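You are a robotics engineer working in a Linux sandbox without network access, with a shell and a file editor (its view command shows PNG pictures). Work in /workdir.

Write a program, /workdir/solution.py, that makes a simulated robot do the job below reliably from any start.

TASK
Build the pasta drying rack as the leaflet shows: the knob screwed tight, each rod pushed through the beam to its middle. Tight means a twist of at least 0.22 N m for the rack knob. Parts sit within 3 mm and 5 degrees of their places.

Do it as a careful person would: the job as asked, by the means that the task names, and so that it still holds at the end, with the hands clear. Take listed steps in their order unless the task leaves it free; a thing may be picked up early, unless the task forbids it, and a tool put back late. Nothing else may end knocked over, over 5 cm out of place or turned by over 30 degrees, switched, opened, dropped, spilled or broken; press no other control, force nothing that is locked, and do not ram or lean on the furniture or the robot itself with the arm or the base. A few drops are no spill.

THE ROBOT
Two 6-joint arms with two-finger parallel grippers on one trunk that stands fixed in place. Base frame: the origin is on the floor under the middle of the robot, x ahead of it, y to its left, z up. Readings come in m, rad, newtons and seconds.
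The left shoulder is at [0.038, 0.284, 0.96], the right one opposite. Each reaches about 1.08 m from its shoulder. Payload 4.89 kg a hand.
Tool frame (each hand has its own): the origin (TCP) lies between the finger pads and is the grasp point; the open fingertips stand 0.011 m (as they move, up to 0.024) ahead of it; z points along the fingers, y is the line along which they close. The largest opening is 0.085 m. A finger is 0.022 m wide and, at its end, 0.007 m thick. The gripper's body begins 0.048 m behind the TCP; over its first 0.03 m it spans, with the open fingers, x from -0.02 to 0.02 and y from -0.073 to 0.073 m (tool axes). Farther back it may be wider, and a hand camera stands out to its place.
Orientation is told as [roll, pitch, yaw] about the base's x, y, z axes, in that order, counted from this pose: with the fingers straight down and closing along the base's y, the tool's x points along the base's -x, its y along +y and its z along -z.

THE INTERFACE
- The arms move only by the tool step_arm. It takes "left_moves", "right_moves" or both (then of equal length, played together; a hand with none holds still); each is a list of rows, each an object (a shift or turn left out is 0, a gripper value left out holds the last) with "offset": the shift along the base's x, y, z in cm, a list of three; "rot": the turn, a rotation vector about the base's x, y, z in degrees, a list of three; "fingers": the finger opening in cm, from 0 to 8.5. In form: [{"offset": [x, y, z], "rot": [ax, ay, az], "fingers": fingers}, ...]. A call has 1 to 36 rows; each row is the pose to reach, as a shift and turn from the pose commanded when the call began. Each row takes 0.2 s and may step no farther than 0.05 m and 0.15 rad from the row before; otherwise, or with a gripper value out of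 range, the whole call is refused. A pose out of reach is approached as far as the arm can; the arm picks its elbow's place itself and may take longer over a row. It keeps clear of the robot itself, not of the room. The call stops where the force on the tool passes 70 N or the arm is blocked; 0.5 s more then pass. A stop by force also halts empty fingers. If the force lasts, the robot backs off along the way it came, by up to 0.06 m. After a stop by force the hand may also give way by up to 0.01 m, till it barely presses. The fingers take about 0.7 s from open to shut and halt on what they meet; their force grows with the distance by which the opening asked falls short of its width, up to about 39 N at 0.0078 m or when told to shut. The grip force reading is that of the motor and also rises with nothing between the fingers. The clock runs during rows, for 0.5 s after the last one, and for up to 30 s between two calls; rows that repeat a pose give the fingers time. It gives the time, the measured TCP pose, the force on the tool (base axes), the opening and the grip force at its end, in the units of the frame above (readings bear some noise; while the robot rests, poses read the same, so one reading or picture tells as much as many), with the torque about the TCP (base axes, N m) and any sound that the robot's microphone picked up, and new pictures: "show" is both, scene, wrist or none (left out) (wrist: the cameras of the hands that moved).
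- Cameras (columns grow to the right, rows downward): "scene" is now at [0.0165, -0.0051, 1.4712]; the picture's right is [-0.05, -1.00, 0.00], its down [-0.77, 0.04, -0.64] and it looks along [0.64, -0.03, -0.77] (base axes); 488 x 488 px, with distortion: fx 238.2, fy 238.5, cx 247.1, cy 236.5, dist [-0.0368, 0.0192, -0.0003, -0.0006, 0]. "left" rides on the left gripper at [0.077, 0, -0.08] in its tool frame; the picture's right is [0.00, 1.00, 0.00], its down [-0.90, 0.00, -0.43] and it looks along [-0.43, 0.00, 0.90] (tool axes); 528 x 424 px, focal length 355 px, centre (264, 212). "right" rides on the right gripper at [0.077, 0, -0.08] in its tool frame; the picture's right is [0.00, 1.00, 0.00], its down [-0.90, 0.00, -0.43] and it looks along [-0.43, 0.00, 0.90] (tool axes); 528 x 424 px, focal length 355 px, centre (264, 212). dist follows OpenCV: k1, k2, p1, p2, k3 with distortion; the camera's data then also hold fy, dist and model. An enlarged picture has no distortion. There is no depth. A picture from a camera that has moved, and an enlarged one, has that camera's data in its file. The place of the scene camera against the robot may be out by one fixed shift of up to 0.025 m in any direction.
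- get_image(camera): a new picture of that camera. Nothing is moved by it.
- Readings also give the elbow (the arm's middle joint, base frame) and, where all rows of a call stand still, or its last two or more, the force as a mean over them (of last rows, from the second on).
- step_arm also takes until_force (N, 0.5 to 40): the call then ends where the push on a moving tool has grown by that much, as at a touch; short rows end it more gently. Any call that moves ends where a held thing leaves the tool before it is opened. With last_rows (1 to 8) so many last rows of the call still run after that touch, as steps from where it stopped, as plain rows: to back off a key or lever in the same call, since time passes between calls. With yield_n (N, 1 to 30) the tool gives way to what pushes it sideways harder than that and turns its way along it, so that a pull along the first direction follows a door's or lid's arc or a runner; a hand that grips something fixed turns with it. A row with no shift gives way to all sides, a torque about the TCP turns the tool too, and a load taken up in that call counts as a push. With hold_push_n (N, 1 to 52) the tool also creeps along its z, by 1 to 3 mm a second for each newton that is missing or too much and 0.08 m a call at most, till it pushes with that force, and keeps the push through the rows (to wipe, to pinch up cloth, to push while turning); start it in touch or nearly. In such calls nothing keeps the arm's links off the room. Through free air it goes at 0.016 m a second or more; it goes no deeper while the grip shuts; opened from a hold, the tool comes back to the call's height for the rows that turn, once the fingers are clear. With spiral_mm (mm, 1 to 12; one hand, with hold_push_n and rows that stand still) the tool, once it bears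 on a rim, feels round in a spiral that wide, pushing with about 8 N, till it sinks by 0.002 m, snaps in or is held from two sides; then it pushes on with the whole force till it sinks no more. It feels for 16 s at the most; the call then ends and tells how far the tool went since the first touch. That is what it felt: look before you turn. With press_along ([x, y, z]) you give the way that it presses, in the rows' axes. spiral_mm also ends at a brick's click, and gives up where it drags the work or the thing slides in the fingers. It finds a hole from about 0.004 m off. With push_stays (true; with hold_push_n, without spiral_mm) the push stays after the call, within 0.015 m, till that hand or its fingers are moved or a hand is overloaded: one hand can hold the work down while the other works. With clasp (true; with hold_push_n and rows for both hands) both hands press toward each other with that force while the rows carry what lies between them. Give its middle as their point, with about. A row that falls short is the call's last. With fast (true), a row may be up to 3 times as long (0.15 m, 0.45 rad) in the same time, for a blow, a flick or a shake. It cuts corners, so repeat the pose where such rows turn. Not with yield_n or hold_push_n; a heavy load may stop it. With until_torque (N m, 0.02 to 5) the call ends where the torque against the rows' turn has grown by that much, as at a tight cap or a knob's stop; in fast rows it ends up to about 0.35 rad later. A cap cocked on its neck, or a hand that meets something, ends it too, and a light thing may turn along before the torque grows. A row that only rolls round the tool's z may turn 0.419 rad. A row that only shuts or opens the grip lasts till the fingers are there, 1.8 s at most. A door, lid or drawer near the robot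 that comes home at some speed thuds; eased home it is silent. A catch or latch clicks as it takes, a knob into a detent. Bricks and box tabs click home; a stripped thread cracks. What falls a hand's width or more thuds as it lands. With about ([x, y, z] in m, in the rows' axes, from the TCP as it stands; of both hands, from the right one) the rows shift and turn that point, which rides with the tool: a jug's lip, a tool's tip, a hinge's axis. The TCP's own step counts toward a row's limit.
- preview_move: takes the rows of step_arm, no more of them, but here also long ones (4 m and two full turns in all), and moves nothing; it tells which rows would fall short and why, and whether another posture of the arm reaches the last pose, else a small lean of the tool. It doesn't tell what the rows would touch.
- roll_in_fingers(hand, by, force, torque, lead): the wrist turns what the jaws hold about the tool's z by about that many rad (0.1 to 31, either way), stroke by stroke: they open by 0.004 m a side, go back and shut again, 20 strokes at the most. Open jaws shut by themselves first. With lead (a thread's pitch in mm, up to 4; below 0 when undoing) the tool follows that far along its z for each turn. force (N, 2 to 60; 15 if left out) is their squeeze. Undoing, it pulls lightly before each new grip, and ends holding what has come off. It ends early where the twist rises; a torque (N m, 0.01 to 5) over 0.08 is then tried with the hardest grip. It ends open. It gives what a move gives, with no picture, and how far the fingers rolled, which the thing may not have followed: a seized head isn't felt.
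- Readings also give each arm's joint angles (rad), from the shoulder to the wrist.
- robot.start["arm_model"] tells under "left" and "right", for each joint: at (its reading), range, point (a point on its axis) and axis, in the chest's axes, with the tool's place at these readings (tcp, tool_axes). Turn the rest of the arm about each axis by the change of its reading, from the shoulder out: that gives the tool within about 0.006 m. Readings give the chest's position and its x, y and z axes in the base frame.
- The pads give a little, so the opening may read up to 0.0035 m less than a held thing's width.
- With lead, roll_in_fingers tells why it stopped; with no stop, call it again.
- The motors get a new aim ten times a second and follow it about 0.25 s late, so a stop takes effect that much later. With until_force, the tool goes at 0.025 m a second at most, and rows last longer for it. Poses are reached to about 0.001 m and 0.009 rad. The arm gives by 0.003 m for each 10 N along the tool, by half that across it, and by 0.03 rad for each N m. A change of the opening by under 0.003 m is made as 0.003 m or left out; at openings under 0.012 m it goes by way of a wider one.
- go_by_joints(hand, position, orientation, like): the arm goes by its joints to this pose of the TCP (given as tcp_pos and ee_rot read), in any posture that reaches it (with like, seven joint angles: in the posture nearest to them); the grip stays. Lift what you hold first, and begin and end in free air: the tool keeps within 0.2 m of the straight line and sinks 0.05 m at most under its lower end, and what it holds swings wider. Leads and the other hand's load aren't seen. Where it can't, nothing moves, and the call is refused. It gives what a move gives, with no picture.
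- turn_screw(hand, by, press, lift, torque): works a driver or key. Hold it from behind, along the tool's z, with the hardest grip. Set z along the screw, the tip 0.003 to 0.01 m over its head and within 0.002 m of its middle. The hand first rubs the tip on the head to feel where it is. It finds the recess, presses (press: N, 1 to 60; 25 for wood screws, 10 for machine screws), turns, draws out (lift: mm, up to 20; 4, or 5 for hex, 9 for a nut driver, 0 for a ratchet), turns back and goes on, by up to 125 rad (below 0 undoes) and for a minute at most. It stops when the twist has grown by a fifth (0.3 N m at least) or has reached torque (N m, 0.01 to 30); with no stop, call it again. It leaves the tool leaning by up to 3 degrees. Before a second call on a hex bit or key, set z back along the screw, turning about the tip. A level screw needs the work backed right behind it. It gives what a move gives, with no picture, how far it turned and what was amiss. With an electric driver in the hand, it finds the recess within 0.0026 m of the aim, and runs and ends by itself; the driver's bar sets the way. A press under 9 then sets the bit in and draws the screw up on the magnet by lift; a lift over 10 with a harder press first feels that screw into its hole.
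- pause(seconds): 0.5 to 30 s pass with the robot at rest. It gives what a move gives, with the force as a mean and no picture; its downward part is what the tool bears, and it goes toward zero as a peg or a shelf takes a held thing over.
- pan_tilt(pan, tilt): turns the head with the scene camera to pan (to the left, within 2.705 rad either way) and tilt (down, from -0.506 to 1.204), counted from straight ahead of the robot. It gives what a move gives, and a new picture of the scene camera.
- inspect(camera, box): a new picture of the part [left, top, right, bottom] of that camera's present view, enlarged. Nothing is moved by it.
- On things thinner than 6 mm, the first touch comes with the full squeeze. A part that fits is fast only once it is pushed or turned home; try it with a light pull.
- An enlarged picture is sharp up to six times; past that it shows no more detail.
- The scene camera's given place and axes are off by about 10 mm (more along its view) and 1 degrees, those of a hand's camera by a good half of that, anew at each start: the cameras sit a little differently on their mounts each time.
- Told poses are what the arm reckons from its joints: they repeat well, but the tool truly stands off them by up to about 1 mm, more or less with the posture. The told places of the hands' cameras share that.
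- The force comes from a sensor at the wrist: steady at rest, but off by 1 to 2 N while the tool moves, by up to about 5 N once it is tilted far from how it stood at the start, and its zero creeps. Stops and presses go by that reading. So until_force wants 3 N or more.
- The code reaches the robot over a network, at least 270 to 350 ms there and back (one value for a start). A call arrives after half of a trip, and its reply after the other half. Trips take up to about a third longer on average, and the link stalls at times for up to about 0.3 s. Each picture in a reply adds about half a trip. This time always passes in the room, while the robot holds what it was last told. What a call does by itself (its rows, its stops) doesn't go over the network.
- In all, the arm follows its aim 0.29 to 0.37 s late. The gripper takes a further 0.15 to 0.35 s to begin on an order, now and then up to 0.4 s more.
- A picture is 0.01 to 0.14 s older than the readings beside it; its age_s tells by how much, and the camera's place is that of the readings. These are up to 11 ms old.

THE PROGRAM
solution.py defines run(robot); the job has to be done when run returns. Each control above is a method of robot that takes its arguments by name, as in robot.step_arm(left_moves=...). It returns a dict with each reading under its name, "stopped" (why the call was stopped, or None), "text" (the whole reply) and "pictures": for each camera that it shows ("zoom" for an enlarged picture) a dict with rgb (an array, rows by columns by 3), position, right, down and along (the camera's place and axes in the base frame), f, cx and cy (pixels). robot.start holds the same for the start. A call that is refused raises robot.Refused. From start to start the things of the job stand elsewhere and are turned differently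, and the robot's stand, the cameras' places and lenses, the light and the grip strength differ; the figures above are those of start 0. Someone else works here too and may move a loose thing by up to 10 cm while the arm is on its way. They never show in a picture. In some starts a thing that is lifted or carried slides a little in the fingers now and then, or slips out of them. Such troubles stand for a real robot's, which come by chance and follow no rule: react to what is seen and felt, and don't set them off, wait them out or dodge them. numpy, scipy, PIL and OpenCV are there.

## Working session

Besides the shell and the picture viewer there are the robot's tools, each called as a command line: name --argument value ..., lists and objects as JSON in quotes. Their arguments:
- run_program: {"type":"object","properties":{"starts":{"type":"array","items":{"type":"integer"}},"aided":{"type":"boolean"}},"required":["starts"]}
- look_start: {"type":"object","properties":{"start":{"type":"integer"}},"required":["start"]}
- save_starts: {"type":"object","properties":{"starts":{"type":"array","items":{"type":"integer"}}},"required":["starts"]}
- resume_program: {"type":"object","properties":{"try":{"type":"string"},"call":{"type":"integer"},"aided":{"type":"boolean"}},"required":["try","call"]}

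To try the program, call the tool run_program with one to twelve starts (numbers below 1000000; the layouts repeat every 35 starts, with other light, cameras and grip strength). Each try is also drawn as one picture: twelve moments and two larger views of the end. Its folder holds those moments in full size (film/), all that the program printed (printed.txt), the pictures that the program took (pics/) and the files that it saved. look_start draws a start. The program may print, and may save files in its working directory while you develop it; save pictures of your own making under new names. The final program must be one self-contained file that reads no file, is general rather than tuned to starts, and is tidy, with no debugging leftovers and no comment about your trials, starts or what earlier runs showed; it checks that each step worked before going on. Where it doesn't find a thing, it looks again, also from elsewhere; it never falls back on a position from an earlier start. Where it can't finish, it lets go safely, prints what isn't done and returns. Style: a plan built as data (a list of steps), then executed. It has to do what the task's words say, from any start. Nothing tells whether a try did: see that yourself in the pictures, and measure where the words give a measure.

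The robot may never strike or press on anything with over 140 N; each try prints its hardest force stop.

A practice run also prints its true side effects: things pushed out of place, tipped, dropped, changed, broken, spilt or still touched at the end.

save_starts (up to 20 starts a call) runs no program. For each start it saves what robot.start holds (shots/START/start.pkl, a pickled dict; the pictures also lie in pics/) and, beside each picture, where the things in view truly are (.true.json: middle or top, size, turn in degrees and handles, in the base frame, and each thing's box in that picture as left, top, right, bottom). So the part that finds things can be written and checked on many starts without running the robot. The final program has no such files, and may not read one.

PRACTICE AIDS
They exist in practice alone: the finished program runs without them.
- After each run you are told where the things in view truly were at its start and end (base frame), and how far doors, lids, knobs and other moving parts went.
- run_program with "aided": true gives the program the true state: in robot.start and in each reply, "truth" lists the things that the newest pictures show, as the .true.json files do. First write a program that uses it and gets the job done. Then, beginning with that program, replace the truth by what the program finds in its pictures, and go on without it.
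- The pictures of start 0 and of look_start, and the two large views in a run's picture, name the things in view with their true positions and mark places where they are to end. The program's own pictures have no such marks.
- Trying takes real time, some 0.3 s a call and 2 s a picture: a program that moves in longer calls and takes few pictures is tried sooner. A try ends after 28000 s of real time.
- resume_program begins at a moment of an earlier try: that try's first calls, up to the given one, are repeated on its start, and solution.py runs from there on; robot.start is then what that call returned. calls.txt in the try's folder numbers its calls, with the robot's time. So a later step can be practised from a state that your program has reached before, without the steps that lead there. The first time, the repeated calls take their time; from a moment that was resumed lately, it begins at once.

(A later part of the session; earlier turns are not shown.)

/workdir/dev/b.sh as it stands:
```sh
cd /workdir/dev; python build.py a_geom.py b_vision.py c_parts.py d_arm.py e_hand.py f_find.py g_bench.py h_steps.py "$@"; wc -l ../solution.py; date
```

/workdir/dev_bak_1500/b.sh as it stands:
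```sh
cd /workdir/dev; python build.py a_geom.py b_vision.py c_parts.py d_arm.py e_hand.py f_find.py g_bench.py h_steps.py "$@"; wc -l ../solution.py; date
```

```bash
cd /workdir/runs; for d in 020_start8 024_start54 027_start84 025_start0 025_start12 026_start5 026_start7 026_start9; do echo == $d; n=$(grep -n "PRINT.*rod slipped" $d/log.txt | head -1 | cut -d: -f1); sed -n "$((n-7)),$((n))p" $d/log.txt | cut -c1-150 | grep -v fit; sed -n "$n,\$p" $d/log.txt | grep -E "stock|examine.*mid" | head -2 | cut -c1-330; done; cat 029_start26/printed.txt | cut -c1-200; ls 029_start26 029_start26/film
```

```text
== 020_start8
[696]     step_arm right_moves=3 t 1981.4 at [ 0.7442 -0.3104  0.7998] F [1.4 2.5 0.2] M [-0.31  0.16 -0.06] o 0.0279 0.1 
[697]     step_arm right_moves=4 until_force=6 t 1984.1 at [ 0.7461 -0.3244  0.7684] F [1.4 2.6 0.2] M [-0.32  0.16 -0.05] o 0.0279 0.0 
[698]     step_arm right_moves=1 t 1985.8 at [ 0.746  -0.3243  0.7684] F [1.  2.3 0.2] M [-0.31  0.14 -0.04] o 0.0096 34.5 
[699]     step_arm right_moves=6 t 1988.0 at [ 0.7458 -0.3244  0.8284] F [ 1.5  2.1 -0.1] M [-0.27  0.18 -0.06] o 0.0096 34.8 
[701]     step_arm right_moves=26 t 1992.5 at [ 0.7537 -0.089   1.088 ] F [-0.4  0.9 -0.4] M [-0.12 -0.03 -0.01] o 0.0 27.4 stopped in row 16 (right h
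[701] TRUE drying rod [0.857, -0.266, 0.762] 177.0 90
[701] PRINT push the second inner rod to its middle: the rod slipped out of the fingers
== 024_start54
[238]     step_arm right_moves=4 until_force=6 t 712.8 at [ 0.8021 -0.3634  0.7683] F [3.7 2.6 0.2] M [-0.28  0.43 -0.26] o 0.0279 0.0 
[239]     step_arm right_moves=1 t 714.6 at [ 0.8022 -0.3633  0.7684] F [3.9 2.5 0. ] M [-0.29  0.4  -0.25] o 0.0097 45.3 
[240]     step_arm right_moves=6 t 716.8 at [ 0.8021 -0.3633  0.8278] F [3.3 1.8 0.1] M [-0.2   0.37 -0.27] o 0.0097 45.1 
[240] TRUE drying rod [0.802, -0.371, 0.816] -2.0 90
[242]     step_arm right_moves=26 t 722.1 at [ 0.7594 -0.0788  1.1226] F [ 0.9 -0.2  0.6] M [0.02 0.18 0.06] o 0.0 34.5 stopped in row 19 (right hand)
[242] TRUE drying rod [0.891, -0.109, 0.745] -108.0 90
[242] PRINT push the second inner rod to its middle: the rod slipped out of the fingers
[254] stock top 0.7394 missing [] rod rest [ 0.78  -0.37   0.739] 87; rod [ 0.762 -0.369  0.756] 88; rod [ 0.722 -0.368  0.756] 88; rod [ 0.892 -0.109  0.744] 162; rod [ 0.682 -0.367  0.756] 88; rod [ 0.883 -0.374  0.756] 87;
[408] stock top 0.7394 missing [] rod rest [ 0.78  -0.37   0.739] 87; rod [ 0.892 -0.109  0.744] 162;
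== 027_start84
[301]     step_arm right_moves=4 until_force=6 t 827.0 at [ 0.8857 -0.3417  0.7724] F [1.5 0.9 1.4] M [-0.17  0.17  0.11] o 0.024 0.0 
[302]     step_arm right_moves=1 t 828.8 at [ 0.8857 -0.3417  0.7725] F [1.5 1.1 1.3] M [-0.19  0.17  0.1 ] o 0.01 32.0 
[303]     step_arm right_moves=7 t 831.2 at [ 0.8856 -0.3418  0.8331] F [1.6 1.5 0.5] M [-0.18  0.19  0.08] o 0.01 32.1 
[303] TRUE drying rod [0.887, -0.332, 0.818] -5.0 90
[305]     step_arm right_moves=19 t 834.2 at [ 0.8821 -0.2435  1.0058] F [2.3 0.8 1. ] M [-0.12  0.31  0.09] o 0.0 25.9 stopped in row 7 (right hand):
[305] TRUE drying rod [0.819, -0.234, 0.755] -155.0 85
[305] PRINT push the first outer rod to its middle: the rod slipped out of the fingers
[317] stock top 0.7391 missing ['rod'] rod rest [ 0.786 -0.323  0.739] 85; rod [ 0.688 -0.315  0.756] 85;
[324]   examine f324_108_examine_rod at [ 0.821 -0.235  0.756] 122 -> ('mid', array([ 0.8189, -0.2337,  0.7547]), 'x', array([-0.5 ,  0.86, -0.09]), 'z', array([-0.05,  0.07,  1.  ]), 'flat', np.False_)
== 025_start0
[266]     step_arm right_moves=7 t 794.8 at [ 0.9102 -0.3921  0.8277] F [-1.2 -1.7 -0.1] M [ 0.24 -0.14 -0.04] o 0.0101 39.2 
[266] TRUE drying rod [0.913, -0.385, 0.816] -25.0 90
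[268]     step_arm right_moves=17 t 800.2 at [ 0.8058 -0.051   1.2579] F [-1.3 -2.7  0.6] M [ 0.27 -0.06  0.13] o 0.0165 0.1  heard: thud, thud, thud
[268] TRUE drying rod [0.733, -0.243, 0.745] -35.0 90
[268] TOSS rod from [ 0.806 -0.051  1.258]
[269]     step_arm right_moves=1 t 801.8 at [ 0.8055 -0.0512  1.2586] F [-1.3 -2.8  0.4] M [ 0.29 -0.08  0.13] o 0.0 27.9 
[269] PRINT push the second inner rod to its middle: the rod slipped out of the fingers
[281] stock top 0.7393 missing ['rod'] rod rest [ 0.928 -0.395  0.739] 64; rod [ 0.95  -0.405  0.756] 64; rod [ 0.987 -0.422  0.756] 64; rod [ 1.023 -0.44   0.756] 64; rod [ 0.841 -0.353  0.756] 64;
[288]   examine f288_072_examine_rod at [ 0.731 -0.244  0.744] 55 -> ('mid', array([ 0.7324, -0.2443,  0.7452]), 'x', array([ 0.58,  0.82, -0.  ]), 'z', array([0., 0., 1.]), 'flat', np.True_)
== 025_start12
[448]     step_arm right_moves=12 t 1448.0 at [ 0.8025 -0.1938  1.033 ] F [ 0.2 -1.  -1.2] M [ 0.12 -0.05  0.1 ] o 0.0156 0.0  heard: thud
[448] TRUE drying rod [0.813, -0.24, 0.76] 62.0 83
[448] TRUE drying rod [0.887, -0.351, 0.757] -164.0 90
[448] TRUE drying rod [0.926, -0.34, 0.757] -164.0 90
[448] TOSS rod from [ 0.802 -0.193  1.033]
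[449]     step_arm right_moves=1 t 1449.6 at [ 0.8026 -0.1939  1.0333] F [-0.1 -0.9 -1.4] M [ 0.11 -0.09  0.1 ] o 0.0 28.4 
[449] PRINT push the first inner rod to its middle: the rod slipped out of the fingers
[461] stock top 0.7394 missing ['rod'] rod rest [ 0.826 -0.37   0.739] 106; rod [ 0.809 -0.375  0.756] 106; rod [ 0.886 -0.352  0.756] 106; rod [ 0.848 -0.364  0.756] 106; rod [ 0.732 -0.398  0.756] 106; rod [ 0.925 -0.341  0.756] 106;
[468]   examine f468_120_examine_rod at [ 0.808 -0.241  0.756] 152 -> ('mid', array([ 0.8125, -0.2403,  0.7599]), 'x', array([-0.9 ,  0.43, -0.13]), 'z', array([-0.11,  0.06,  0.99]), 'flat', np.False_)
== 026_start5
[297]     step_arm right_moves=6 t 817.0 at [ 0.8869 -0.3832  0.829 ] F [ 0.7 -0.4 -0.9] M [0.07 0.04 0.06] o 0.0099 37.6 
[297] TRUE drying rod [0.888, -0.374, 0.817] -7.0 90
[299]     step_arm right_moves=19 t 822.3 at [ 0.7221 -0.0281  1.1122] F [0.4 0.  1.1] M [-0.05  0.04  0.05] o 0.0163 0.1  heard: thud, thud
[299] TRUE drying rod [0.764, -0.036, 0.765] -40.0 90
[299] TOSS rod from [ 0.722 -0.028  1.112]
[300]     step_arm right_moves=1 t 823.8 at [ 0.7218 -0.0284  1.1114] F [ 0.3 -0.1  0.8] M [-0.06  0.03  0.03] o 0.0 26.6 
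[300] PRINT push the first inner rod to its middle: the rod slipped out of the fingers
[312] stock top 0.7385 missing ['rod'] rod rest [ 0.825 -0.366  0.738] 83; rod [ 0.848 -0.368  0.755] 83; rod [ 0.807 -0.363  0.755] 83; rod [ 0.768 -0.359  0.755] 83; rod [ 0.927 -0.378  0.755] 83; rod [ 0.728 -0.354  0.755] 83;
[353] stock top 0.7385 missing ['rod'] rod rest [ 0.825 -0.366  0.738] 83; rod [ 0.848 -0.368  0.755] 83; rod [ 0.807 -0.363  0.755] 83; rod [ 0.768 -0.359  0.755] 83; rod [ 0.927 -0.378  0.755] 83; rod [ 0.728 -0.354  0.755] 83;
== 026_start7
[379]     step_arm right_moves=6 t 1084.4 at [ 0.8032 -0.4091  0.8283] F [ 2.   0.4 -1. ] M [-0.12  0.19 -0.19] o 0.0095 35.5 
[379] TRUE drying rod [0.803, -0.417, 0.818] -1.0 90
[381]     step_arm right_moves=10 t 1088.0 at [ 0.8464 -0.2463  0.9836] F [ 0.7 -0.2 -0.3] M [ 0.03  0.03 -0.02] o 0.0165 0.0  heard: thud
[381] TRUE drying rod [0.836, -0.305, 0.754] 37.0 86
[381] TOSS rod from [ 0.847 -0.246  0.983]
[382]     step_arm right_moves=1 t 1089.5 at [ 0.8464 -0.2463  0.9845] F [ 0.4 -0.2 -0.5] M [ 0.02  0.   -0.03] o 0.0 28.7 
[382] PRINT push the first middle rod to its middle: the rod slipped out of the fingers
[394] stock top 0.7388 missing ['rod'] rod rest [ 0.823 -0.417  0.739] 89; rod [ 0.763 -0.417  0.756] 89; rod [ 0.923 -0.419  0.756] 89; rod [ 0.723 -0.416  0.756] 89;
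[401]   examine f401_102_examine_rod at [ 0.838 -0.305  0.744] 125 -> ('mid', array([ 0.8362, -0.3055,  0.7531]), 'x', array([-0.56,  0.83, -0.08]), 'z', array([-0.04,  0.06,  1.  ]), 'flat', np.False_)
== 026_start9
[300] TRUE drying rod [0.812, -0.314, 0.816] -18.0 86
[302]     step_arm right_moves=26 t 849.4 at [ 0.756  -0.0448  1.24  ] F [ 2.7 -0.9 -2.2] M [0.15 0.08 0.22] o 0.0156 0.2  heard: thud, thud
[302] TRUE drying rod [0.882, -0.08, 0.748] 95.0 91
[302] TOSS rod from [ 0.756 -0.045  1.239]
[303]     step_arm right_moves=1 t 850.9 at [ 0.7559 -0.0449  1.24  ] F [ 2.9 -1.6 -2.3] M [0.22 0.09 0.27] o 0.0 26.4 
[303] TRUE drying rod [0.882, -0.086, 0.745] 95.0 90
[303] PRINT push the second inner rod to its middle: the rod slipped out of the fingers
[315] stock top 0.7390 missing ['rod'] rod rest [ 0.79  -0.313  0.739] 93; rod [ 0.732 -0.317  0.756] 93; rod [ 0.772 -0.314  0.756] 93; rod [ 0.892 -0.306  0.756] 93; rod [ 0.692 -0.32   0.756] 93;
[323]   examine f323_091_examine_rod at [ 0.882 -0.081  0.744] 5 -> ('mid', array([ 0.8812, -0.0846,  0.7445]), 'x', array([1.  , 0.09, 0.  ]), 'z', array([-0., -0.,  1.]), 'flat', np.True_)
set the base on the site: the base slipped out of the fingers
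push the second outer rod to its middle: the rod slipped out of the fingers
push the second outer rod to its middle: neither hand can move the rod
push the second outer rod to its middle: neither hand can move the rod
push the second outer rod to its middle: neither hand can move the rod
push the second outer rod to its middle: neither hand can move the rod
push the second outer rod to its middle: neither hand can move the rod
Not done: push the second outer rod to its middle; check all rods; square the beam to the base; take the hands away
029_start26:
calls.txt
film
film.png
pics
printed.txt
solution.py

029_start26/film:
00_0s.png
01_42s.png
02_75s.png
03_118s.png
04_154s.png
05_229s.png
06_291s.png
07_471s.png
08_637s.png
09_875s.png
10_1027s.png
11_1183s.png
```

```bash
cd /workdir/dev; export OMP_NUM_THREADS=1 OPENBLAS_NUM_THREADS=1; sh b.sh; python lint.py; awk 'length>120' ../solution.py | head; time python dry.py 0 1 2 2>&1 | tail -20; head -50 ../solution.py
```

```text
2148 ../solution.py
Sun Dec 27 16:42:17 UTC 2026
unused run
unused arg base_outline eye
unused arg rest_outline eye
lines 2149 >120: 0 >130: 0
0 t830 pics90 cpu6 elbow0.51 site (0.76 0.06 -45) beam:l0>(0.83 0.30 0) post:l0>(0.97 0.39 165) knob:l0>(0.92 0.21 0) base:l0>(0.76 0.06 -45) r32 r33 r32 r33 r32 r33 r32 r33 r35 r33 r33!24 r33
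1 t883 pics93 cpu8 elbow0.34 site (0.80 0.11 -55) beam:l0>(0.86 0.33 0) post:l0>(0.71 -0.27 89) knob:l0>(0.86 0.42 0) spac:l0>(0.77 0.42 0) base:r14>(0.81 0.10 35) r32 r33 r32 r33 r32 r33 r32 r33 r35 r33 r35
2 t900 pics90 cpu7 elbow0.43 site (0.82 0.15 -45) beam:l0>(0.89 0.33 -29) post:l0>(0.99 0.36 150) knob:l0>(0.74 -0.12 0) base:r27>(0.82 0.15 45) r32 r33 r32 r33 r32 r33 r32 r33 r35 r33 r35 r33
"""Builds the pasta drying rack: base, post, beam, spacer ring, knob and six rods."""
from collections import namedtuple
from copy import copy
from dataclasses import dataclass
from itertools import product

import cv2
import numpy as np
from scipy.spatial import ConvexHull
from scipy.spatial.transform import Rotation

# ---------------------------------------------------------------- poses

X, Y, Z = np.eye(3)
inv = np.linalg.inv
norm = np.linalg.norm


def pose(at=(0, 0, 0), axes=np.eye(3)):
    out = np.eye(4)
    out[:3, :3], out[:3, 3] = axes, at
    return out


def shift(x=0.0, y=0.0, z=0.0):
    return pose((x, y, z))


def turn(axis, degrees):
    return pose(axes=cv2.Rodrigues(np.radians(degrees) * np.asarray(axis, float))[0])


def twist(six):
    """The pose with this shift (m) and rotation vector (rad)."""
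    return pose(six[:3], cv2.Rodrigues(np.asarray(six[3:], float))[0])


def rotvec(axes):
    return Rotation.from_matrix(axes[:3, :3]).as_rotvec()


def apply(frame, points):
    return np.asarray(points, float) @ frame[:3, :3].T + frame[:3, 3]


def gap(a, b):
    """Distance (m) and angle (degrees) between two poses."""
    return norm(a[:3, 3] - b[:3, 3]), np.degrees(norm(rotvec(a[:3, :3] @ b[:3, :3].T)))


real	0m22.288s
user	0m22.102s
sys	0m0.180s
```

run_program --starts '[32,33,34,105,107,109,111,113,115,117,119,121]' --aided false

```text
start 32: the program ran to its end; ended at 1205 s after 437 calls; force stops 0; side effects: none; picture: runs/031_start32/film.png
truly, at the start (base frame, m): pasta rack base middle [0.906, -0.087, 0.758], turned 9.0 degrees; rack post middle [0.915, 0.057, 0.752], turned -91.0 degrees; rack beam middle [0.924, 0.143, 0.755], turned -172.0 degrees; spacer ring middle [0.695, 0.273, 0.744], turned -52.0 degrees; drying rod middle [0.759, -0.417, 0.757], turned 5.0 degrees; drying rod middle [0.799, -0.413, 0.757], turned 5.0 degrees; drying rod middle [0.839, -0.41, 0.757], turned 5.0 degrees; drying rod middle [0.879, -0.406, 0.757], turned 5.0 degrees; drying rod middle [0.918, -0.403, 0.757], turned 5.0 degrees; drying rod middle [0.958, -0.399, 0.757], turned 5.0 degrees; rack knob middle [0.723, 0.173, 0.753], turned 107.0 degrees
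truly, at the end (base frame, m): pasta rack base middle [0.763, 0.062, 0.758], turned 45.0 degrees; rack post middle [0.763, 0.062, 0.884], turned -135.0 degrees; rack beam middle [0.763, 0.062, 0.99], turned 134.0 degrees; spacer ring middle [0.762, 0.062, 1.009], turned -68.0 degrees; drying rod middle [0.847, -0.024, 0.991], turned 134.0 degrees; drying rod middle [0.79, 0.033, 0.991], turned 134.0 degrees; drying rod middle [0.735, 0.091, 0.991], turned 134.0 degrees; drying rod middle [0.708, 0.12, 0.991], turned 134.0 degrees; drying rod middle [0.819, 0.004, 0.991], turned 134.0 degrees; drying rod middle [0.68, 0.15, 0.991], turned -46.0 degrees; rack knob middle [0.763, 0.062, 1.027], turned 88.0 degrees
push the second middle rod to its middle: the fingers missed the rod
The rack is built.

start 33: the program ran to its end; ended at 2411 s after 847 calls; force stops 0; side effects: pr rod4 on the floor; picture: runs/031_start33/film.png
truly, at the start (base frame, m): pasta rack base middle [0.902, 0.013, 0.758], turned -85.0 degrees; rack post middle [0.886, 0.16, 0.752], turned -95.0 degrees; rack beam middle [0.894, 0.249, 0.755], turned -15.0 degrees; spacer ring middle [0.895, 0.333, 0.744], turned -22.0 degrees; drying rod middle [0.782, -0.327, 0.757], turned 15.0 degrees; drying rod middle [0.82, -0.317, 0.757], turned 15.0 degrees; drying rod middle [0.859, -0.306, 0.757], turned 15.0 degrees; drying rod middle [0.898, -0.296, 0.757], turned 15.0 degrees; drying rod middle [0.936, -0.286, 0.757], turned 15.0 degrees; drying rod middle [0.975, -0.276, 0.757], turned 15.0 degrees; rack knob middle [0.742, 0.431, 0.753], turned 137.0 degrees; rod rest middle [0.879, -0.301, 0.748], turned -75.0 degrees
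truly, at the end (base frame, m): pasta rack base middle [0.821, 0.152, 0.758], turned -135.0 degrees; rack post middle [0.821, 0.152, 0.884], turned -136.0 degrees; rack beam middle [0.821, 0.152, 0.99], turned -47.0 degrees; spacer ring middle [0.821, 0.152, 1.009], turned -50.0 degrees; drying rod middle [0.781, -0.327, 0.757], turned 15.0 degrees; drying rod middle [0.848, 0.122, 0.991], turned 133.0 degrees; drying rod middle [0.794, 0.182, 0.991], turned 133.0 degrees; drying rod middle [0.571, -0.031, 0.005], turned 90.0 degrees; drying rod middle [0.936, -0.286, 0.757], turned 15.0 degrees; drying rod middle [0.975, -0.276, 0.757], turned 15.0 degrees; rack knob middle [0.821, 0.152, 1.027], turned 94.0 degrees
push the first middle rod to its middle: the rod slipped out of the fingers
find the parts: not to be found: rod
find the parts: not to be found: rod
set right what has fallen: neither hand gets at the fallen rod
push the first middle rod to its middle: neither hand can move the rod
find the parts: not to be found: rod
find the parts: not to be found: rod
find the parts: not to be found: rod
push the first middle rod to its middle: the fingers met something on their way to the rod
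push the first middle rod to its middle: the fingers met something on their way to the rod
push the first middle rod to its middle: the fingers met something on their way to the rod
push the first middle rod to its middle: the fingers met something on their way to the rod
Not done: push the first middle rod to its middle; push the second middle rod to its middle; push the first outer rod to its middle; push the second outer rod to its middle; check all rods; square the beam to the base; take the hands away

start 34: the program ran to its end; ended at 1107 s after 415 calls; force stops 0; side effects: none; picture: runs/031_start34/film.png
truly, at the start (base frame, m): pasta rack base middle [0.897, -0.178, 0.758], turned 89.0 degrees; rack post middle [0.959, 0.043, 0.752], turned -99.0 degrees; rack beam middle [0.93, 0.165, 0.755], turned -26.0 degrees; spacer ring middle [0.827, -0.041, 0.744], turned -180.0 degrees; drying rod middle [0.822, -0.419, 0.757], turned -6.0 degrees; drying rod middle [0.862, -0.422, 0.757], turned -6.0 degrees; drying rod middle [0.902, -0.426, 0.757], turned -6.0 degrees; drying rod middle [0.942, -0.43, 0.757], turned -6.0 degrees; drying rod middle [0.982, -0.434, 0.757], turned -6.0 degrees; drying rod middle [1.022, -0.438, 0.757], turned -6.0 degrees; rack knob middle [0.774, -0.002, 0.753], turned -121.0 degrees; rod rest middle [0.923, -0.428, 0.748], turned -96.0 degrees
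truly, at the end (base frame, m): pasta rack base middle [0.806, 0.105, 0.758], turned 124.0 degrees; rack post middle [0.806, 0.105, 0.884], turned -145.0 degrees; rack beam middle [0.806, 0.105, 0.99], turned -55.0 degrees; spacer ring middle [0.806, 0.105, 1.009], turned 154.0 degrees; drying rod middle [0.875, 0.007, 0.991], turned 124.0 degrees; drying rod middle [0.784, 0.138, 0.991], turned 125.0 degrees; drying rod middle [0.83, 0.072, 0.991], turned 125.0 degrees; drying rod middle [0.853, 0.04, 0.991], turned -55.0 degrees; drying rod middle [0.761, 0.17, 0.991], turned 125.0 degrees; drying rod middle [0.738, 0.203, 0.991], turned 125.0 degrees; rack knob middle [0.806, 0.105, 1.027], turned -138.0 degrees
The rack is built.

start 105: the program ran to its end; ended at 1009 s after 386 calls; force stops 0; side effects: none; picture: runs/031_start105/film.png
truly, at the start (base frame, m): pasta rack base middle [0.76, -0.092, 0.758], turned -21.0 degrees; rack post middle [0.839, 0.074, 0.752], turned -92.0 degrees; rack beam middle [0.704, 0.268, 0.755], turned 105.0 degrees; spacer ring middle [0.847, 0.205, 0.744], turned -158.0 degrees; drying rod middle [0.841, -0.351, 0.757], turned -25.0 degrees; drying rod middle [0.878, -0.368, 0.757], turned -25.0 degrees; drying rod middle [0.914, -0.385, 0.757], turned -25.0 degrees; drying rod middle [0.95, -0.402, 0.757], turned -25.0 degrees; drying rod middle [0.986, -0.419, 0.757], turned -25.0 degrees; drying rod middle [1.022, -0.436, 0.757], turned -25.0 degrees; rack knob middle [0.796, 0.165, 0.753], turned -165.0 degrees; rod rest middle [0.932, -0.394, 0.748], turned -115.0 degrees
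truly, at the end (base frame, m): pasta rack base middle [0.761, 0.064, 0.758], turned -46.0 degrees; rack post middle [0.761, 0.064, 0.884], turned -136.0 degrees; rack beam middle [0.761, 0.065, 0.99], turned 134.0 degrees; spacer ring middle [0.761, 0.064, 1.009], turned -173.0 degrees; drying rod middle [0.846, -0.021, 0.991], turned -46.0 degrees; drying rod middle [0.79, 0.036, 0.991], turned -46.0 degrees; drying rod middle [0.734, 0.093, 0.991], turned -46.0 degrees; drying rod middle [0.818, 0.007, 0.991], turned -46.0 degrees; drying rod middle [0.707, 0.123, 0.991], turned -46.0 degrees; drying rod middle [0.679, 0.152, 0.991], turned 134.0 degrees; rack knob middle [0.761, 0.064, 1.027], turned 179.0 degrees
The rack is built.

start 107: the program ran to its end; ended at 1150 s after 437 calls; force stops 0; side effects: none; picture: runs/031_start107/film.png
truly, at the start (base frame, m): pasta rack base middle [0.983, -0.13, 0.758], turned -90.0 degrees; rack post middle [0.894, 0.067, 0.752], turned -92.0 degrees; rack beam middle [0.858, 0.117, 0.755], turned -2.0 degrees; spacer ring middle [0.8, -0.125, 0.744], turned 141.0 degrees; drying rod middle [0.741, -0.384, 0.757], turned -6.0 degrees; drying rod middle [0.781, -0.389, 0.757], turned -6.0 degrees; drying rod middle [0.82, -0.393, 0.757], turned -6.0 degrees; drying rod middle [0.86, -0.397, 0.757], turned -6.0 degrees; drying rod middle [0.9, -0.402, 0.757], turned -6.0 degrees; drying rod middle [0.94, -0.406, 0.757], turned -6.0 degrees; rack knob middle [0.805, 0.179, 0.753], turned -167.0 degrees; rod rest middle [0.841, -0.395, 0.748], turned -96.0 degrees
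truly, at the end (base frame, m): pasta rack base middle [0.825, 0.154, 0.758], turned -46.0 degrees; rack post middle [0.825, 0.154, 0.884], turned -135.0 degrees; rack beam middle [0.825, 0.154, 0.99], turned 134.0 degrees; spacer ring middle [0.825, 0.154, 1.009], turned 155.0 degrees; drying rod middle [0.909, 0.068, 0.991], turned 134.0 degrees; drying rod middle [0.881, 0.097, 0.991], turned 134.0 degrees; drying rod middle [0.797, 0.183, 0.991], turned 134.0 degrees; drying rod middle [0.853, 0.126, 0.991], turned 134.0 degrees; drying rod middle [0.77, 0.213, 0.991], turned -46.0 degrees; drying rod middle [0.743, 0.241, 0.991], turned -46.0 degrees; rack knob middle [0.825, 0.154, 1.027], turned 158.0 degrees
The rack is built.

start 109: the program ran to its end; ended at 1159 s after 451 calls; force stops 0; side effects: none; picture: runs/031_start109/film.png
truly, at the start (base frame, m): pasta rack base middle [0.8, -0.142, 0.758], turned -105.0 degrees; rack post middle [0.815, 0.015, 0.752], turned -95.0 degrees; rack beam middle [0.817, 0.106, 0.755], turned -165.0 degrees; spacer ring middle [0.775, 0.209, 0.744], turned 155.0 degrees; drying rod middle [0.698, -0.456, 0.757], turned 16.0 degrees; drying rod middle [0.736, -0.444, 0.757], turned 16.0 degrees; drying rod middle [0.775, -0.433, 0.757], turned 16.0 degrees; drying rod middle [0.813, -0.422, 0.757], turned 16.0 degrees; drying rod middle [0.852, -0.41, 0.757], turned 16.0 degrees; drying rod middle [0.89, -0.399, 0.757], turned 16.0 degrees; rack knob middle [0.911, 0.232, 0.753], turned 29.0 degrees; rod rest middle [0.795, -0.427, 0.748], turned -74.0 degrees
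truly, at the end (base frame, m): pasta rack base middle [0.777, 0.062, 0.758], turned -45.0 degrees; rack post middle [0.777, 0.062, 0.884], turned -135.0 degrees; rack beam middle [0.777, 0.062, 0.99], turned 135.0 degrees; spacer ring middle [0.777, 0.062, 1.009], turned 105.0 degrees; drying rod middle [0.863, -0.022, 0.991], turned 135.0 degrees; drying rod middle [0.806, 0.034, 0.991], turned 135.0 degrees; drying rod middle [0.748, 0.09, 0.991], turned 135.0 degrees; drying rod middle [0.834, 0.005, 0.991], turned 135.0 degrees; drying rod middle [0.721, 0.12, 0.991], turned 135.0 degrees; drying rod middle [0.693, 0.148, 0.991], turned -45.0 degrees; rack knob middle [0.777, 0.062, 1.027], turned -8.0 degrees
lay the parts ready: the post slipped out of the fingers
The rack is built.

start 111: the program ran to its end; ended at 1035 s after 395 calls; force stops 0; side effects: none; picture: runs/031_start111/film.png
truly, at the start (base frame, m): pasta rack base middle [0.85, -0.059, 0.758], turned 139.0 degrees; rack post middle [0.808, 0.145, 0.752], turned -85.0 degrees; rack beam middle [0.776, 0.201, 0.755], turned -2.0 degrees; spacer ring middle [0.955, 0.216, 0.744], turned -16.0 degrees; drying rod middle [0.867, -0.39, 0.757], turned 21.0 degrees; drying rod middle [0.905, -0.376, 0.757], turned 21.0 degrees; drying rod middle [0.942, -0.362, 0.757], turned 21.0 degrees; drying rod middle [0.98, -0.348, 0.757], turned 21.0 degrees; drying rod middle [1.017, -0.334, 0.757], turned 21.0 degrees; drying rod middle [1.055, -0.32, 0.757], turned 21.0 degrees; rack knob middle [0.815, 0.325, 0.753], turned 175.0 degrees; rod rest middle [0.961, -0.355, 0.748], turned -69.0 degrees
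truly, at the end (base frame, m): pasta rack base middle [0.759, 0.06, 0.758], turned 134.0 degrees; rack post middle [0.759, 0.06, 0.884], turned -136.0 degrees; rack beam middle [0.759, 0.06, 0.99], turned -46.0 degrees; spacer ring middle [0.76, 0.06, 1.009], turned -32.0 degrees; drying rod middle [0.704, 0.118, 0.991], turned 135.0 degrees; drying rod middle [0.787, 0.032, 0.991], turned 134.0 degrees; drying rod middle [0.731, 0.089, 0.991], turned 134.0 degrees; drying rod middle [0.815, 0.003, 0.991], turned 134.0 degrees; drying rod middle [0.843, -0.026, 0.991], turned -46.0 degrees; drying rod middle [0.676, 0.147, 0.991], turned -46.0 degrees; rack knob middle [0.759, 0.06, 1.027], turned 152.0 degrees
The rack is built.

start 113: the program ran to its end; ended at 1084 s after 408 calls; force stops 0; side effects: none; picture: runs/031_start113/film.png
truly, at the start (base frame, m): pasta rack base middle [0.822, -0.031, 0.758], turned -83.0 degrees; rack post middle [0.885, 0.121, 0.752], turned -91.0 degrees; rack beam middle [0.795, 0.297, 0.755], turned 98.0 degrees; drying rod middle [0.71, -0.377, 0.757], turned 7.0 degrees; drying rod middle [0.749, -0.372, 0.757], turned 7.0 degrees; drying rod middle [0.789, -0.367, 0.757], turned 7.0 degrees; drying rod middle [0.829, -0.362, 0.757], turned 7.0 degrees; drying rod middle [0.868, -0.357, 0.757], turned 7.0 degrees; drying rod middle [0.908, -0.352, 0.757], turned 7.0 degrees; rack knob middle [0.715, 0.343, 0.753], turned 103.0 degrees; rod rest middle [0.809, -0.365, 0.748], turned -83.0 degrees
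truly, at the end (base frame, m): pasta rack base middle [0.76, 0.06, 0.758], turned -45.0 degrees; rack post middle [0.76, 0.06, 0.884], turned -135.0 degrees; rack beam middle [0.76, 0.06, 0.99], turned 135.0 degrees; spacer ring middle [0.76, 0.06, 1.009], turned -46.0 degrees; drying rod middle [0.845, -0.025, 0.991], turned 135.0 degrees; drying rod middle [0.705, 0.118, 0.991], turned 135.0 degrees; drying rod middle [0.817, 0.003, 0.991], turned 135.0 degrees; drying rod middle [0.732, 0.088, 0.991], turned 134.0 degrees; drying rod middle [0.788, 0.031, 0.991], turned 135.0 degrees; drying rod middle [0.676, 0.146, 0.991], turned 135.0 degrees; rack knob middle [0.76, 0.06, 1.027], turned 64.0 degrees
The rack is built.

start 115: the program ran to its end; ended at 1011 s after 396 calls; force stops 0; side effects: none; picture: runs/031_start115/film.png
truly, at the start (base frame, m): pasta rack base middle [0.886, -0.005, 0.758], turned 52.0 degrees; rack post middle [0.896, 0.16, 0.752], turned -89.0 degrees; rack beam middle [0.827, 0.272, 0.755], turned -24.0 degrees; spacer ring middle [1.067, 0.251, 0.744], turned 64.0 degrees; drying rod middle [0.746, -0.291, 0.757], turned -1.0 degrees; drying rod middle [0.786, -0.292, 0.757], turned -1.0 degrees; drying rod middle [0.826, -0.293, 0.757], turned -1.0 degrees; drying rod middle [0.866, -0.294, 0.757], turned -1.0 degrees; drying rod middle [0.906, -0.295, 0.757], turned -1.0 degrees; drying rod middle [0.946, -0.296, 0.757], turned -1.0 degrees; rack knob middle [0.807, 0.423, 0.753], turned 122.0 degrees; rod rest middle [0.847, -0.293, 0.748], turned -91.0 degrees
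truly, at the end (base frame, m): pasta rack base middle [0.823, 0.151, 0.758], turned 45.0 degrees; rack post middle [0.823, 0.151, 0.884], turned -135.0 degrees; rack beam middle [0.823, 0.152, 0.99], turned -46.0 degrees; spacer ring middle [0.823, 0.151, 1.009], turned 63.0 degrees; drying rod middle [0.908, 0.067, 0.991], turned -46.0 degrees; drying rod middle [0.768, 0.209, 0.991], turned -46.0 degrees; drying rod middle [0.88, 0.095, 0.991], turned -46.0 degrees; drying rod middle [0.795, 0.181, 0.991], turned -46.0 degrees; drying rod middle [0.851, 0.123, 0.991], turned -46.0 degrees; drying rod middle [0.74, 0.239, 0.991], turned 134.0 degrees; rack knob middle [0.823, 0.151, 1.027], turned 73.0 degrees
The rack is built.

start 117: the program ran to its end; ended at 1047 s after 403 calls; force stops 0; side effects: none; picture: runs/031_start117/film.png
truly, at the start (base frame, m): pasta rack base middle [0.906, -0.021, 0.758], turned -1.0 degrees; rack post middle [0.889, 0.132, 0.752], turned -91.0 degrees; rack beam middle [0.652, 0.047, 0.755], turned -92.0 degrees; spacer ring middle [0.921, 0.333, 0.744], turned 100.0 degrees; drying rod middle [0.733, -0.397, 0.757], turned 16.0 degrees; drying rod middle [0.772, -0.386, 0.757], turned 16.0 degrees; drying rod middle [0.81, -0.374, 0.757], turned 16.0 degrees; drying rod middle [0.848, -0.363, 0.757], turned 16.0 degrees; drying rod middle [0.887, -0.352, 0.757], turned 16.0 degrees; drying rod middle [0.925, -0.341, 0.757], turned 16.0 degrees; rack knob middle [0.668, 0.264, 0.753], turned 4.0 degrees
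truly, at the end (base frame, m): pasta rack base middle [0.76, 0.061, 0.758], turned 45.0 degrees; rack post middle [0.76, 0.061, 0.884], turned -135.0 degrees; rack beam middle [0.761, 0.061, 0.99], turned -45.0 degrees; spacer ring middle [0.761, 0.061, 1.009], turned 84.0 degrees; drying rod middle [0.845, -0.024, 0.991], turned 135.0 degrees; drying rod middle [0.789, 0.032, 0.991], turned 135.0 degrees; drying rod middle [0.733, 0.09, 0.991], turned 135.0 degrees; drying rod middle [0.817, 0.004, 0.991], turned 135.0 degrees; drying rod middle [0.704, 0.118, 0.991], turned 134.0 degrees; drying rod middle [0.676, 0.146, 0.991], turned -45.0 degrees; rack knob middle [0.76, 0.061, 1.027], turned -34.0 degrees
The rack is built.

start 119: the program ran to its end; ended at 1074 s after 418 calls; force stops 0; side effects: none; picture: runs/031_start119/film.png
truly, at the start (base frame, m): pasta rack base middle [0.9, -0.003, 0.758], turned 55.0 degrees; rack post middle [0.877, 0.187, 0.752], turned -78.0 degrees; rack beam middle [0.785, 0.43, 0.755], turned 26.0 degrees; spacer ring middle [0.666, 0.256, 0.744], turned 93.0 degrees; drying rod middle [0.688, -0.316, 0.757], turned -5.0 degrees; drying rod middle [0.728, -0.319, 0.757], turned -5.0 degrees; drying rod middle [0.768, -0.322, 0.757], turned -5.0 degrees; drying rod middle [0.808, -0.326, 0.757], turned -5.0 degrees; drying rod middle [0.848, -0.329, 0.757], turned -5.0 degrees; drying rod middle [0.888, -0.332, 0.757], turned -5.0 degrees; rack knob middle [0.71, -0.018, 0.753], turned 101.0 degrees; rod rest middle [0.788, -0.324, 0.748], turned -95.0 degrees
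truly, at the end (base frame, m): pasta rack base middle [0.761, 0.059, 0.758], turned 45.0 degrees; rack post middle [0.76, 0.059, 0.884], turned -135.0 degrees; rack beam middle [0.76, 0.058, 0.99], turned -45.0 degrees; spacer ring middle [0.76, 0.058, 1.009], turned 75.0 degrees; drying rod middle [0.676, 0.144, 0.991], turned -45.0 degrees; drying rod middle [0.705, 0.116, 0.991], turned -45.0 degrees; drying rod middle [0.817, 0.002, 0.991], turned -45.0 degrees; drying rod middle [0.732, 0.088, 0.991], turned -45.0 degrees; drying rod middle [0.789, 0.03, 0.991], turned -45.0 degrees; drying rod middle [0.845, -0.026, 0.991], turned 135.0 degrees; rack knob middle [0.76, 0.059, 1.027], turned 81.0 degrees
The rack is built.

start 121: the program ran to its end; ended at 1218 s after 471 calls; force stops 0; side effects: none; picture: runs/031_start121/film.png
truly, at the start (base frame, m): pasta rack base middle [0.856, 0.065, 0.758], turned -3.0 degrees; rack post middle [0.905, 0.222, 0.752], turned -90.0 degrees; rack beam middle [0.85, 0.294, 0.755], turned -7.0 degrees; spacer ring middle [1.036, 0.398, 0.744], turned -57.0 degrees; drying rod middle [0.816, -0.291, 0.757], turned 28.0 degrees; drying rod middle [0.852, -0.272, 0.757], turned 28.0 degrees; drying rod middle [0.887, -0.254, 0.757], turned 28.0 degrees; drying rod middle [0.922, -0.235, 0.757], turned 28.0 degrees; drying rod middle [0.958, -0.216, 0.757], turned 28.0 degrees; drying rod middle [0.993, -0.197, 0.757], turned 28.0 degrees; rack knob middle [0.714, 0.097, 0.753], turned -27.0 degrees; rod rest middle [0.905, -0.244, 0.748], turned -62.0 degrees
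truly, at the end (base frame, m): pasta rack base middle [0.82, 0.15, 0.758], turned -45.0 degrees; rack post middle [0.82, 0.15, 0.884], turned -135.0 degrees; rack beam middle [0.82, 0.15, 0.99], turned -45.0 degrees; spacer ring middle [0.82, 0.15, 1.009], turned -74.0 degrees; drying rod middle [0.905, 0.065, 0.991], turned 134.0 degrees; drying rod middle [0.848, 0.121, 0.991], turned 134.0 degrees; drying rod middle [0.792, 0.178, 0.991], turned 134.0 degrees; drying rod middle [0.876, 0.093, 0.991], turned 135.0 degrees; drying rod middle [0.765, 0.207, 0.991], turned 135.0 degrees; drying rod middle [0.736, 0.236, 0.991], turned -45.0 degrees; rack knob middle [0.82, 0.15, 1.027], turned -60.0 degrees
push the second outer rod to its middle: the fingers missed the rod
The rack is built.
```

```bash
cd /workdir; cmp solution.py runs/031_start33/solution.py && cp solution.py sol_clean_031.py; cp -r dev dev_bak_031; ls runs/031_start33/pics | grep -v json | wc -l; ls runs/031_start33/film; cat dev/cl.py; cat dev/pm.py; sed -n '225,300p' runs/031_start33/calls.txt | tr '\n' ';'
```

```text
272
00_0s.png
01_58s.png
02_113s.png
03_165s.png
04_258s.png
05_543s.png
06_839s.png
07_1102s.png
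08_1365s.png
09_1595s.png
10_1962s.png
11_2411s.png
"""views from the pictures of a clean run"""
from vl import *
import json
from PIL import Image
def pic(run,name):
    p=f'/workdir/runs/{run}/pics/{name}'; d=json.load(open(p+'.json')); d['rgb']=np.array(Image.open(p+'.png').convert('RGB')); return d
def names(run): return sorted(os.path.basename(p)[:-4] for p in glob.glob(f'/workdir/runs/{run}/pics/*.png'))
def mounts(run):
    c=f'/tmp/mounts_{run}.pkl'
    if not os.path.exists(c):
        n=names(run)[3:]
        pickle.dump({s:find_mount([(pic(run,q),o) for q,o in zip(n[k:k+4],(0.06,0.04,0.025,0.085))])[0] for s,k in(('left',0),('right',4))},open(c,'wb'))
    return pickle.load(open(c,'rb'))
def cv(run,name,side,opening=OPEN):
    d=pic(run,name); tool=camera_pose(d)@inv(NOMINAL_MOUNT)
    return View(d,tool@mounts(run)[side],tool,placed(tool,finger_screens(opening)))
import sys,pickle
from PIL import Image, ImageDraw
out=sys.argv[1]; cols=int(sys.argv[2]); sc=float(sys.argv[3]); fs=sys.argv[4:]
ims=[Image.fromarray(pickle.load(open(f,'rb'))['pic']['rgb']) if f.endswith('pkl') else Image.open(f).convert('RGB') for f in fs]
ims=[i.resize((int(i.size[0]*sc),int(i.size[1]*sc)),Image.LANCZOS) for i in ims]
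w=max(i.size[0] for i in ims); h=max(i.size[1] for i in ims)
M=Image.new('RGB',(w*cols,h*((len(ims)+cols-1)//cols)))
for k,i in enumerate(ims):
    ImageDraw.Draw(i).text((2,2),fs[k].split('/')[-1],fill=(255,0,255))
    M.paste(i,((k%cols)*w,(k//cols)*h))
M.save(out)
225 637.3 s step_arm;226 642.0 s step_arm;227 643.5 s step_arm;228 645.2 s step_arm;229 648.6 s step_arm;230 651.4 s step_arm;231 653.2 s step_arm;232 658.5 s step_arm;233 660.3 s step_arm;234 662.3 s step_arm;235 664.3 s step_arm;236 664.7 s get_image;237 668.5 s step_arm;238 671.4 s step_arm;239 673.2 s step_arm;240 675.4 s step_arm;241 677.0 s step_arm;242 678.8 s step_arm;243 680.8 s step_arm;244 681.1 s get_image;245 688.8 s step_arm;246 689.2 s inspect;247 691.7 s step_arm;248 694.5 s step_arm;249 696.1 s step_arm;250 698.4 s step_arm;251 698.7 s get_image;252 705.2 s step_arm;253 705.6 s get_image;254 709.6 s step_arm;255 710.0 s get_image;256 710.5 s inspect;257 712.7 s step_arm;258 714.5 s step_arm;259 716.4 s step_arm;260 718.2 s step_arm;261 720.4 s step_arm;262 725.0 s step_arm;263 726.8 s step_arm;264 728.6 s step_arm;265 732.0 s step_arm;266 734.7 s step_arm;267 736.3 s step_arm;268 741.6 s step_arm;269 743.2 s step_arm;270 745.0 s step_arm;271 747.0 s step_arm;272 747.4 s get_image;273 755.4 s step_arm;274 755.8 s inspect;275 758.2 s step_arm;276 761.1 s step_arm;277 762.9 s step_arm;278 765.4 s step_arm;279 765.7 s get_image;280 771.1 s step_arm;281 773.1 s step_arm;282 775.0 s step_arm;283 776.2 s step_arm;284 782.5 s step_arm;285 784.0 s step_arm;286 787.4 s step_arm;287 787.7 s get_image;288 791.7 s step_arm;289 795.5 s step_arm;290 795.8 s get_image;291 799.4 s step_arm;292 799.8 s get_image;293 806.0 s step_arm;294 812.2 s step_arm;295 813.4 s step_arm;296 813.8 s get_image;297 821.2 s step_arm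;298 821.7 s inspect;299 824.7 s step_arm;300 825.1 s inspect;
```

View /workdir/runs/031_start33/film.png

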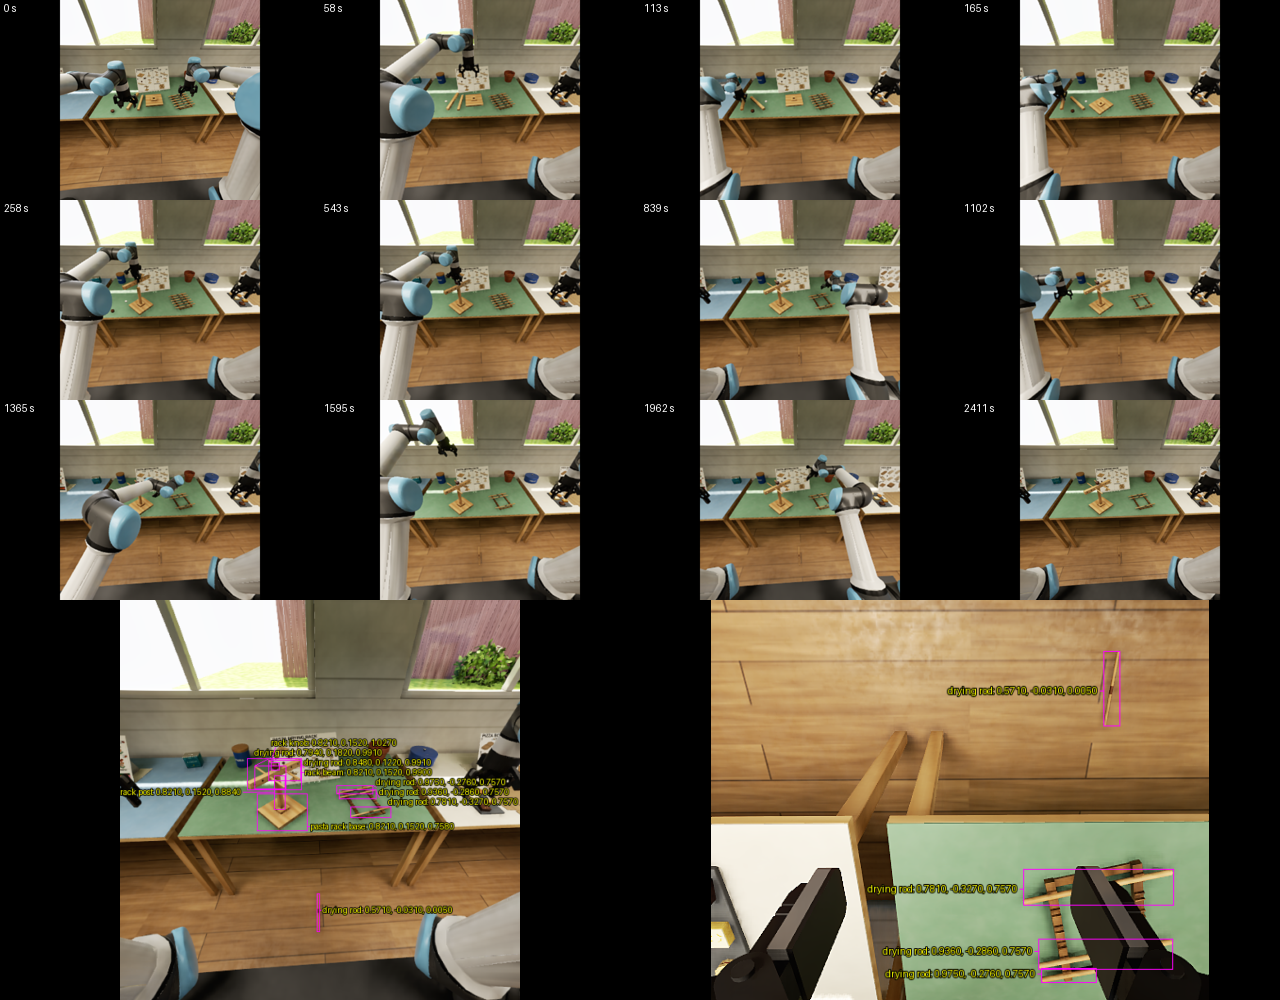

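```bash
cd /workdir/runs/031_start33/pics; ls *.png | tr '\n' ' ' | cut -c1-6000; python /workdir/dev/pm.py /workdir/pics/m.png 3 0.85 274_*.png 279_*.png 287_*.png 290_*.png 292_*.png 296_*.png
```

```text
000_left.png 000_right.png 000_scene.png 005_left.png 008_zoom.png 010_zoom.png 013_left.png 018_right.png 021_zoom.png 023_zoom.png 026_right.png 028_right.png 032_left.png 035_left.png 038_left.png 040_left.png 047_left.png 050_left.png 058_left.png 064_left.png 067_left.png 075_left.png 081_left.png 083_left.png 089_left.png 092_left.png 098_left.png 102_left.png 109_left.png 115_zoom.png 118_zoom.png 121_left.png 122_zoom.png 132_left.png 138_left.png 141_left.png 143_zoom.png 145_zoom.png 147_left.png 154_left.png 159_zoom.png 164_zoom.png 166_zoom.png 169_zoom.png 171_zoom.png 173_zoom.png 180_zoom.png 185_zoom.png 187_zoom.png 190_zoom.png 192_zoom.png 194_zoom.png 208_zoom.png 210_zoom.png 229_left.png 236_zoom.png 241_right.png 243_right.png 250_zoom.png 255_right.png 257_right.png 259_right.png 260_zoom.png 277_right.png 286_right.png 288_zoom.png 293_right.png 295_right.png 297_right.png 298_zoom.png 315_right.png 318_zoom.png 323_right.png 331_right.png 335_left.png 337_left.png 341_right.png 343_zoom.png 345_zoom.png 347_right.png 349_zoom.png 352_zoom.png 354_zoom.png 356_right.png 358_right.png 361_left.png 363_left.png 366_right.png 368_right.png 370_zoom.png 374_zoom.png 377_zoom.png 379_zoom.png 382_zoom.png 385_zoom.png 388_right.png 390_zoom.png 392_right.png 395_left.png 397_left.png 401_right.png 403_zoom.png 407_zoom.png 410_right.png 412_right.png 414_right.png 416_zoom.png 418_right.png 420_right.png 422_right.png 424_right.png 428_left.png 430_left.png 433_right.png 435_right.png 437_zoom.png 440_zoom.png 444_left.png 446_left.png 448_zoom.png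 453_zoom.png 458_zoom.png 462_zoom.png 466_right.png 469_left.png 471_left.png 475_right.png 477_right.png 479_right.png 481_right.png 483_zoom.png 485_zoom.png 487_zoom.png 489_right.png 492_zoom.png 494_right.png 496_right.png 499_left.png 501_left.png 505_right.png 507_right.png 509_right.png 511_right.png 513_zoom.png 516_right.png 519_left.png 521_left.png 525_right.png 527_right.png 529_zoom.png 532_left.png 534_left.png 536_zoom.png 541_zoom.png 546_right.png 549_zoom.png 553_left.png 555_left.png 558_right.png 560_right.png 562_zoom.png 566_zoom.png 569_right.png 572_left.png 574_left.png 578_right.png 580_zoom.png 583_zoom.png 586_right.png 588_right.png 590_right.png 593_zoom.png 595_zoom.png 597_zoom.png 599_zoom.png 601_zoom.png 604_left.png 606_left.png 609_right.png 611_right.png 614_left.png 616_left.png 618_left.png 620_left.png 622_zoom.png 627_zoom.png 631_right.png 634_right.png 637_right.png 640_left.png 642_left.png 646_right.png 648_zoom.png 652_zoom.png 655_zoom.png 657_zoom.png 659_right.png 661_zoom.png 663_right.png 665_zoom.png 667_zoom.png 669_zoom.png 672_left.png 674_left.png 677_right.png 679_right.png 681_zoom.png 684_zoom.png 689_left.png 691_left.png 694_right.png 697_zoom.png 700_zoom.png 703_zoom.png 706_zoom.png 709_zoom.png 712_right.png 715_left.png 717_left.png 722_right.png 724_right.png 726_right.png 728_right.png 730_zoom.png 732_right.png 734_zoom.png 736_right.png 739_right.png 743_left.png 745_left.png 748_right.png 750_right.png 752_zoom.png 756_zoom.png 760_left.png 762_left.png 764_left.png 766_left.png 768_left.png 770_left.png 773_right.png 776_left.png 778_left.png 782_right.png 784_right.png 786_right.png 788_right.png 792_left.png 808_right.png 811_left.png 813_left.png 817_right.png 819_right.png 821_right.png 825_left.png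 841_right.png 844_left.png 846_left.png 850_right.png 852_right.png 854_right.png 858_left.png 874_right.png 877_left.png 879_left.png 883_right.png 885_right.png 887_right.png 891_left.png 906_right.png 909_left.png 911_left.png Traceback (most recent call last):
  File "/workdir/dev/pm.py", line 4, in <module>
    ims=[Image.fromarray(pickle.load(open(f,'rb'))['pic']['rgb']) if f.endswith('pkl') else Image.open(f).convert('RGB') for f in fs]
                                                                                            ~~~~~~~~~~^^^
    fp = builtins.open(filename, "rb")
FileNotFoundError: [Errno 2] No such file or directory: '274_*.png'
```

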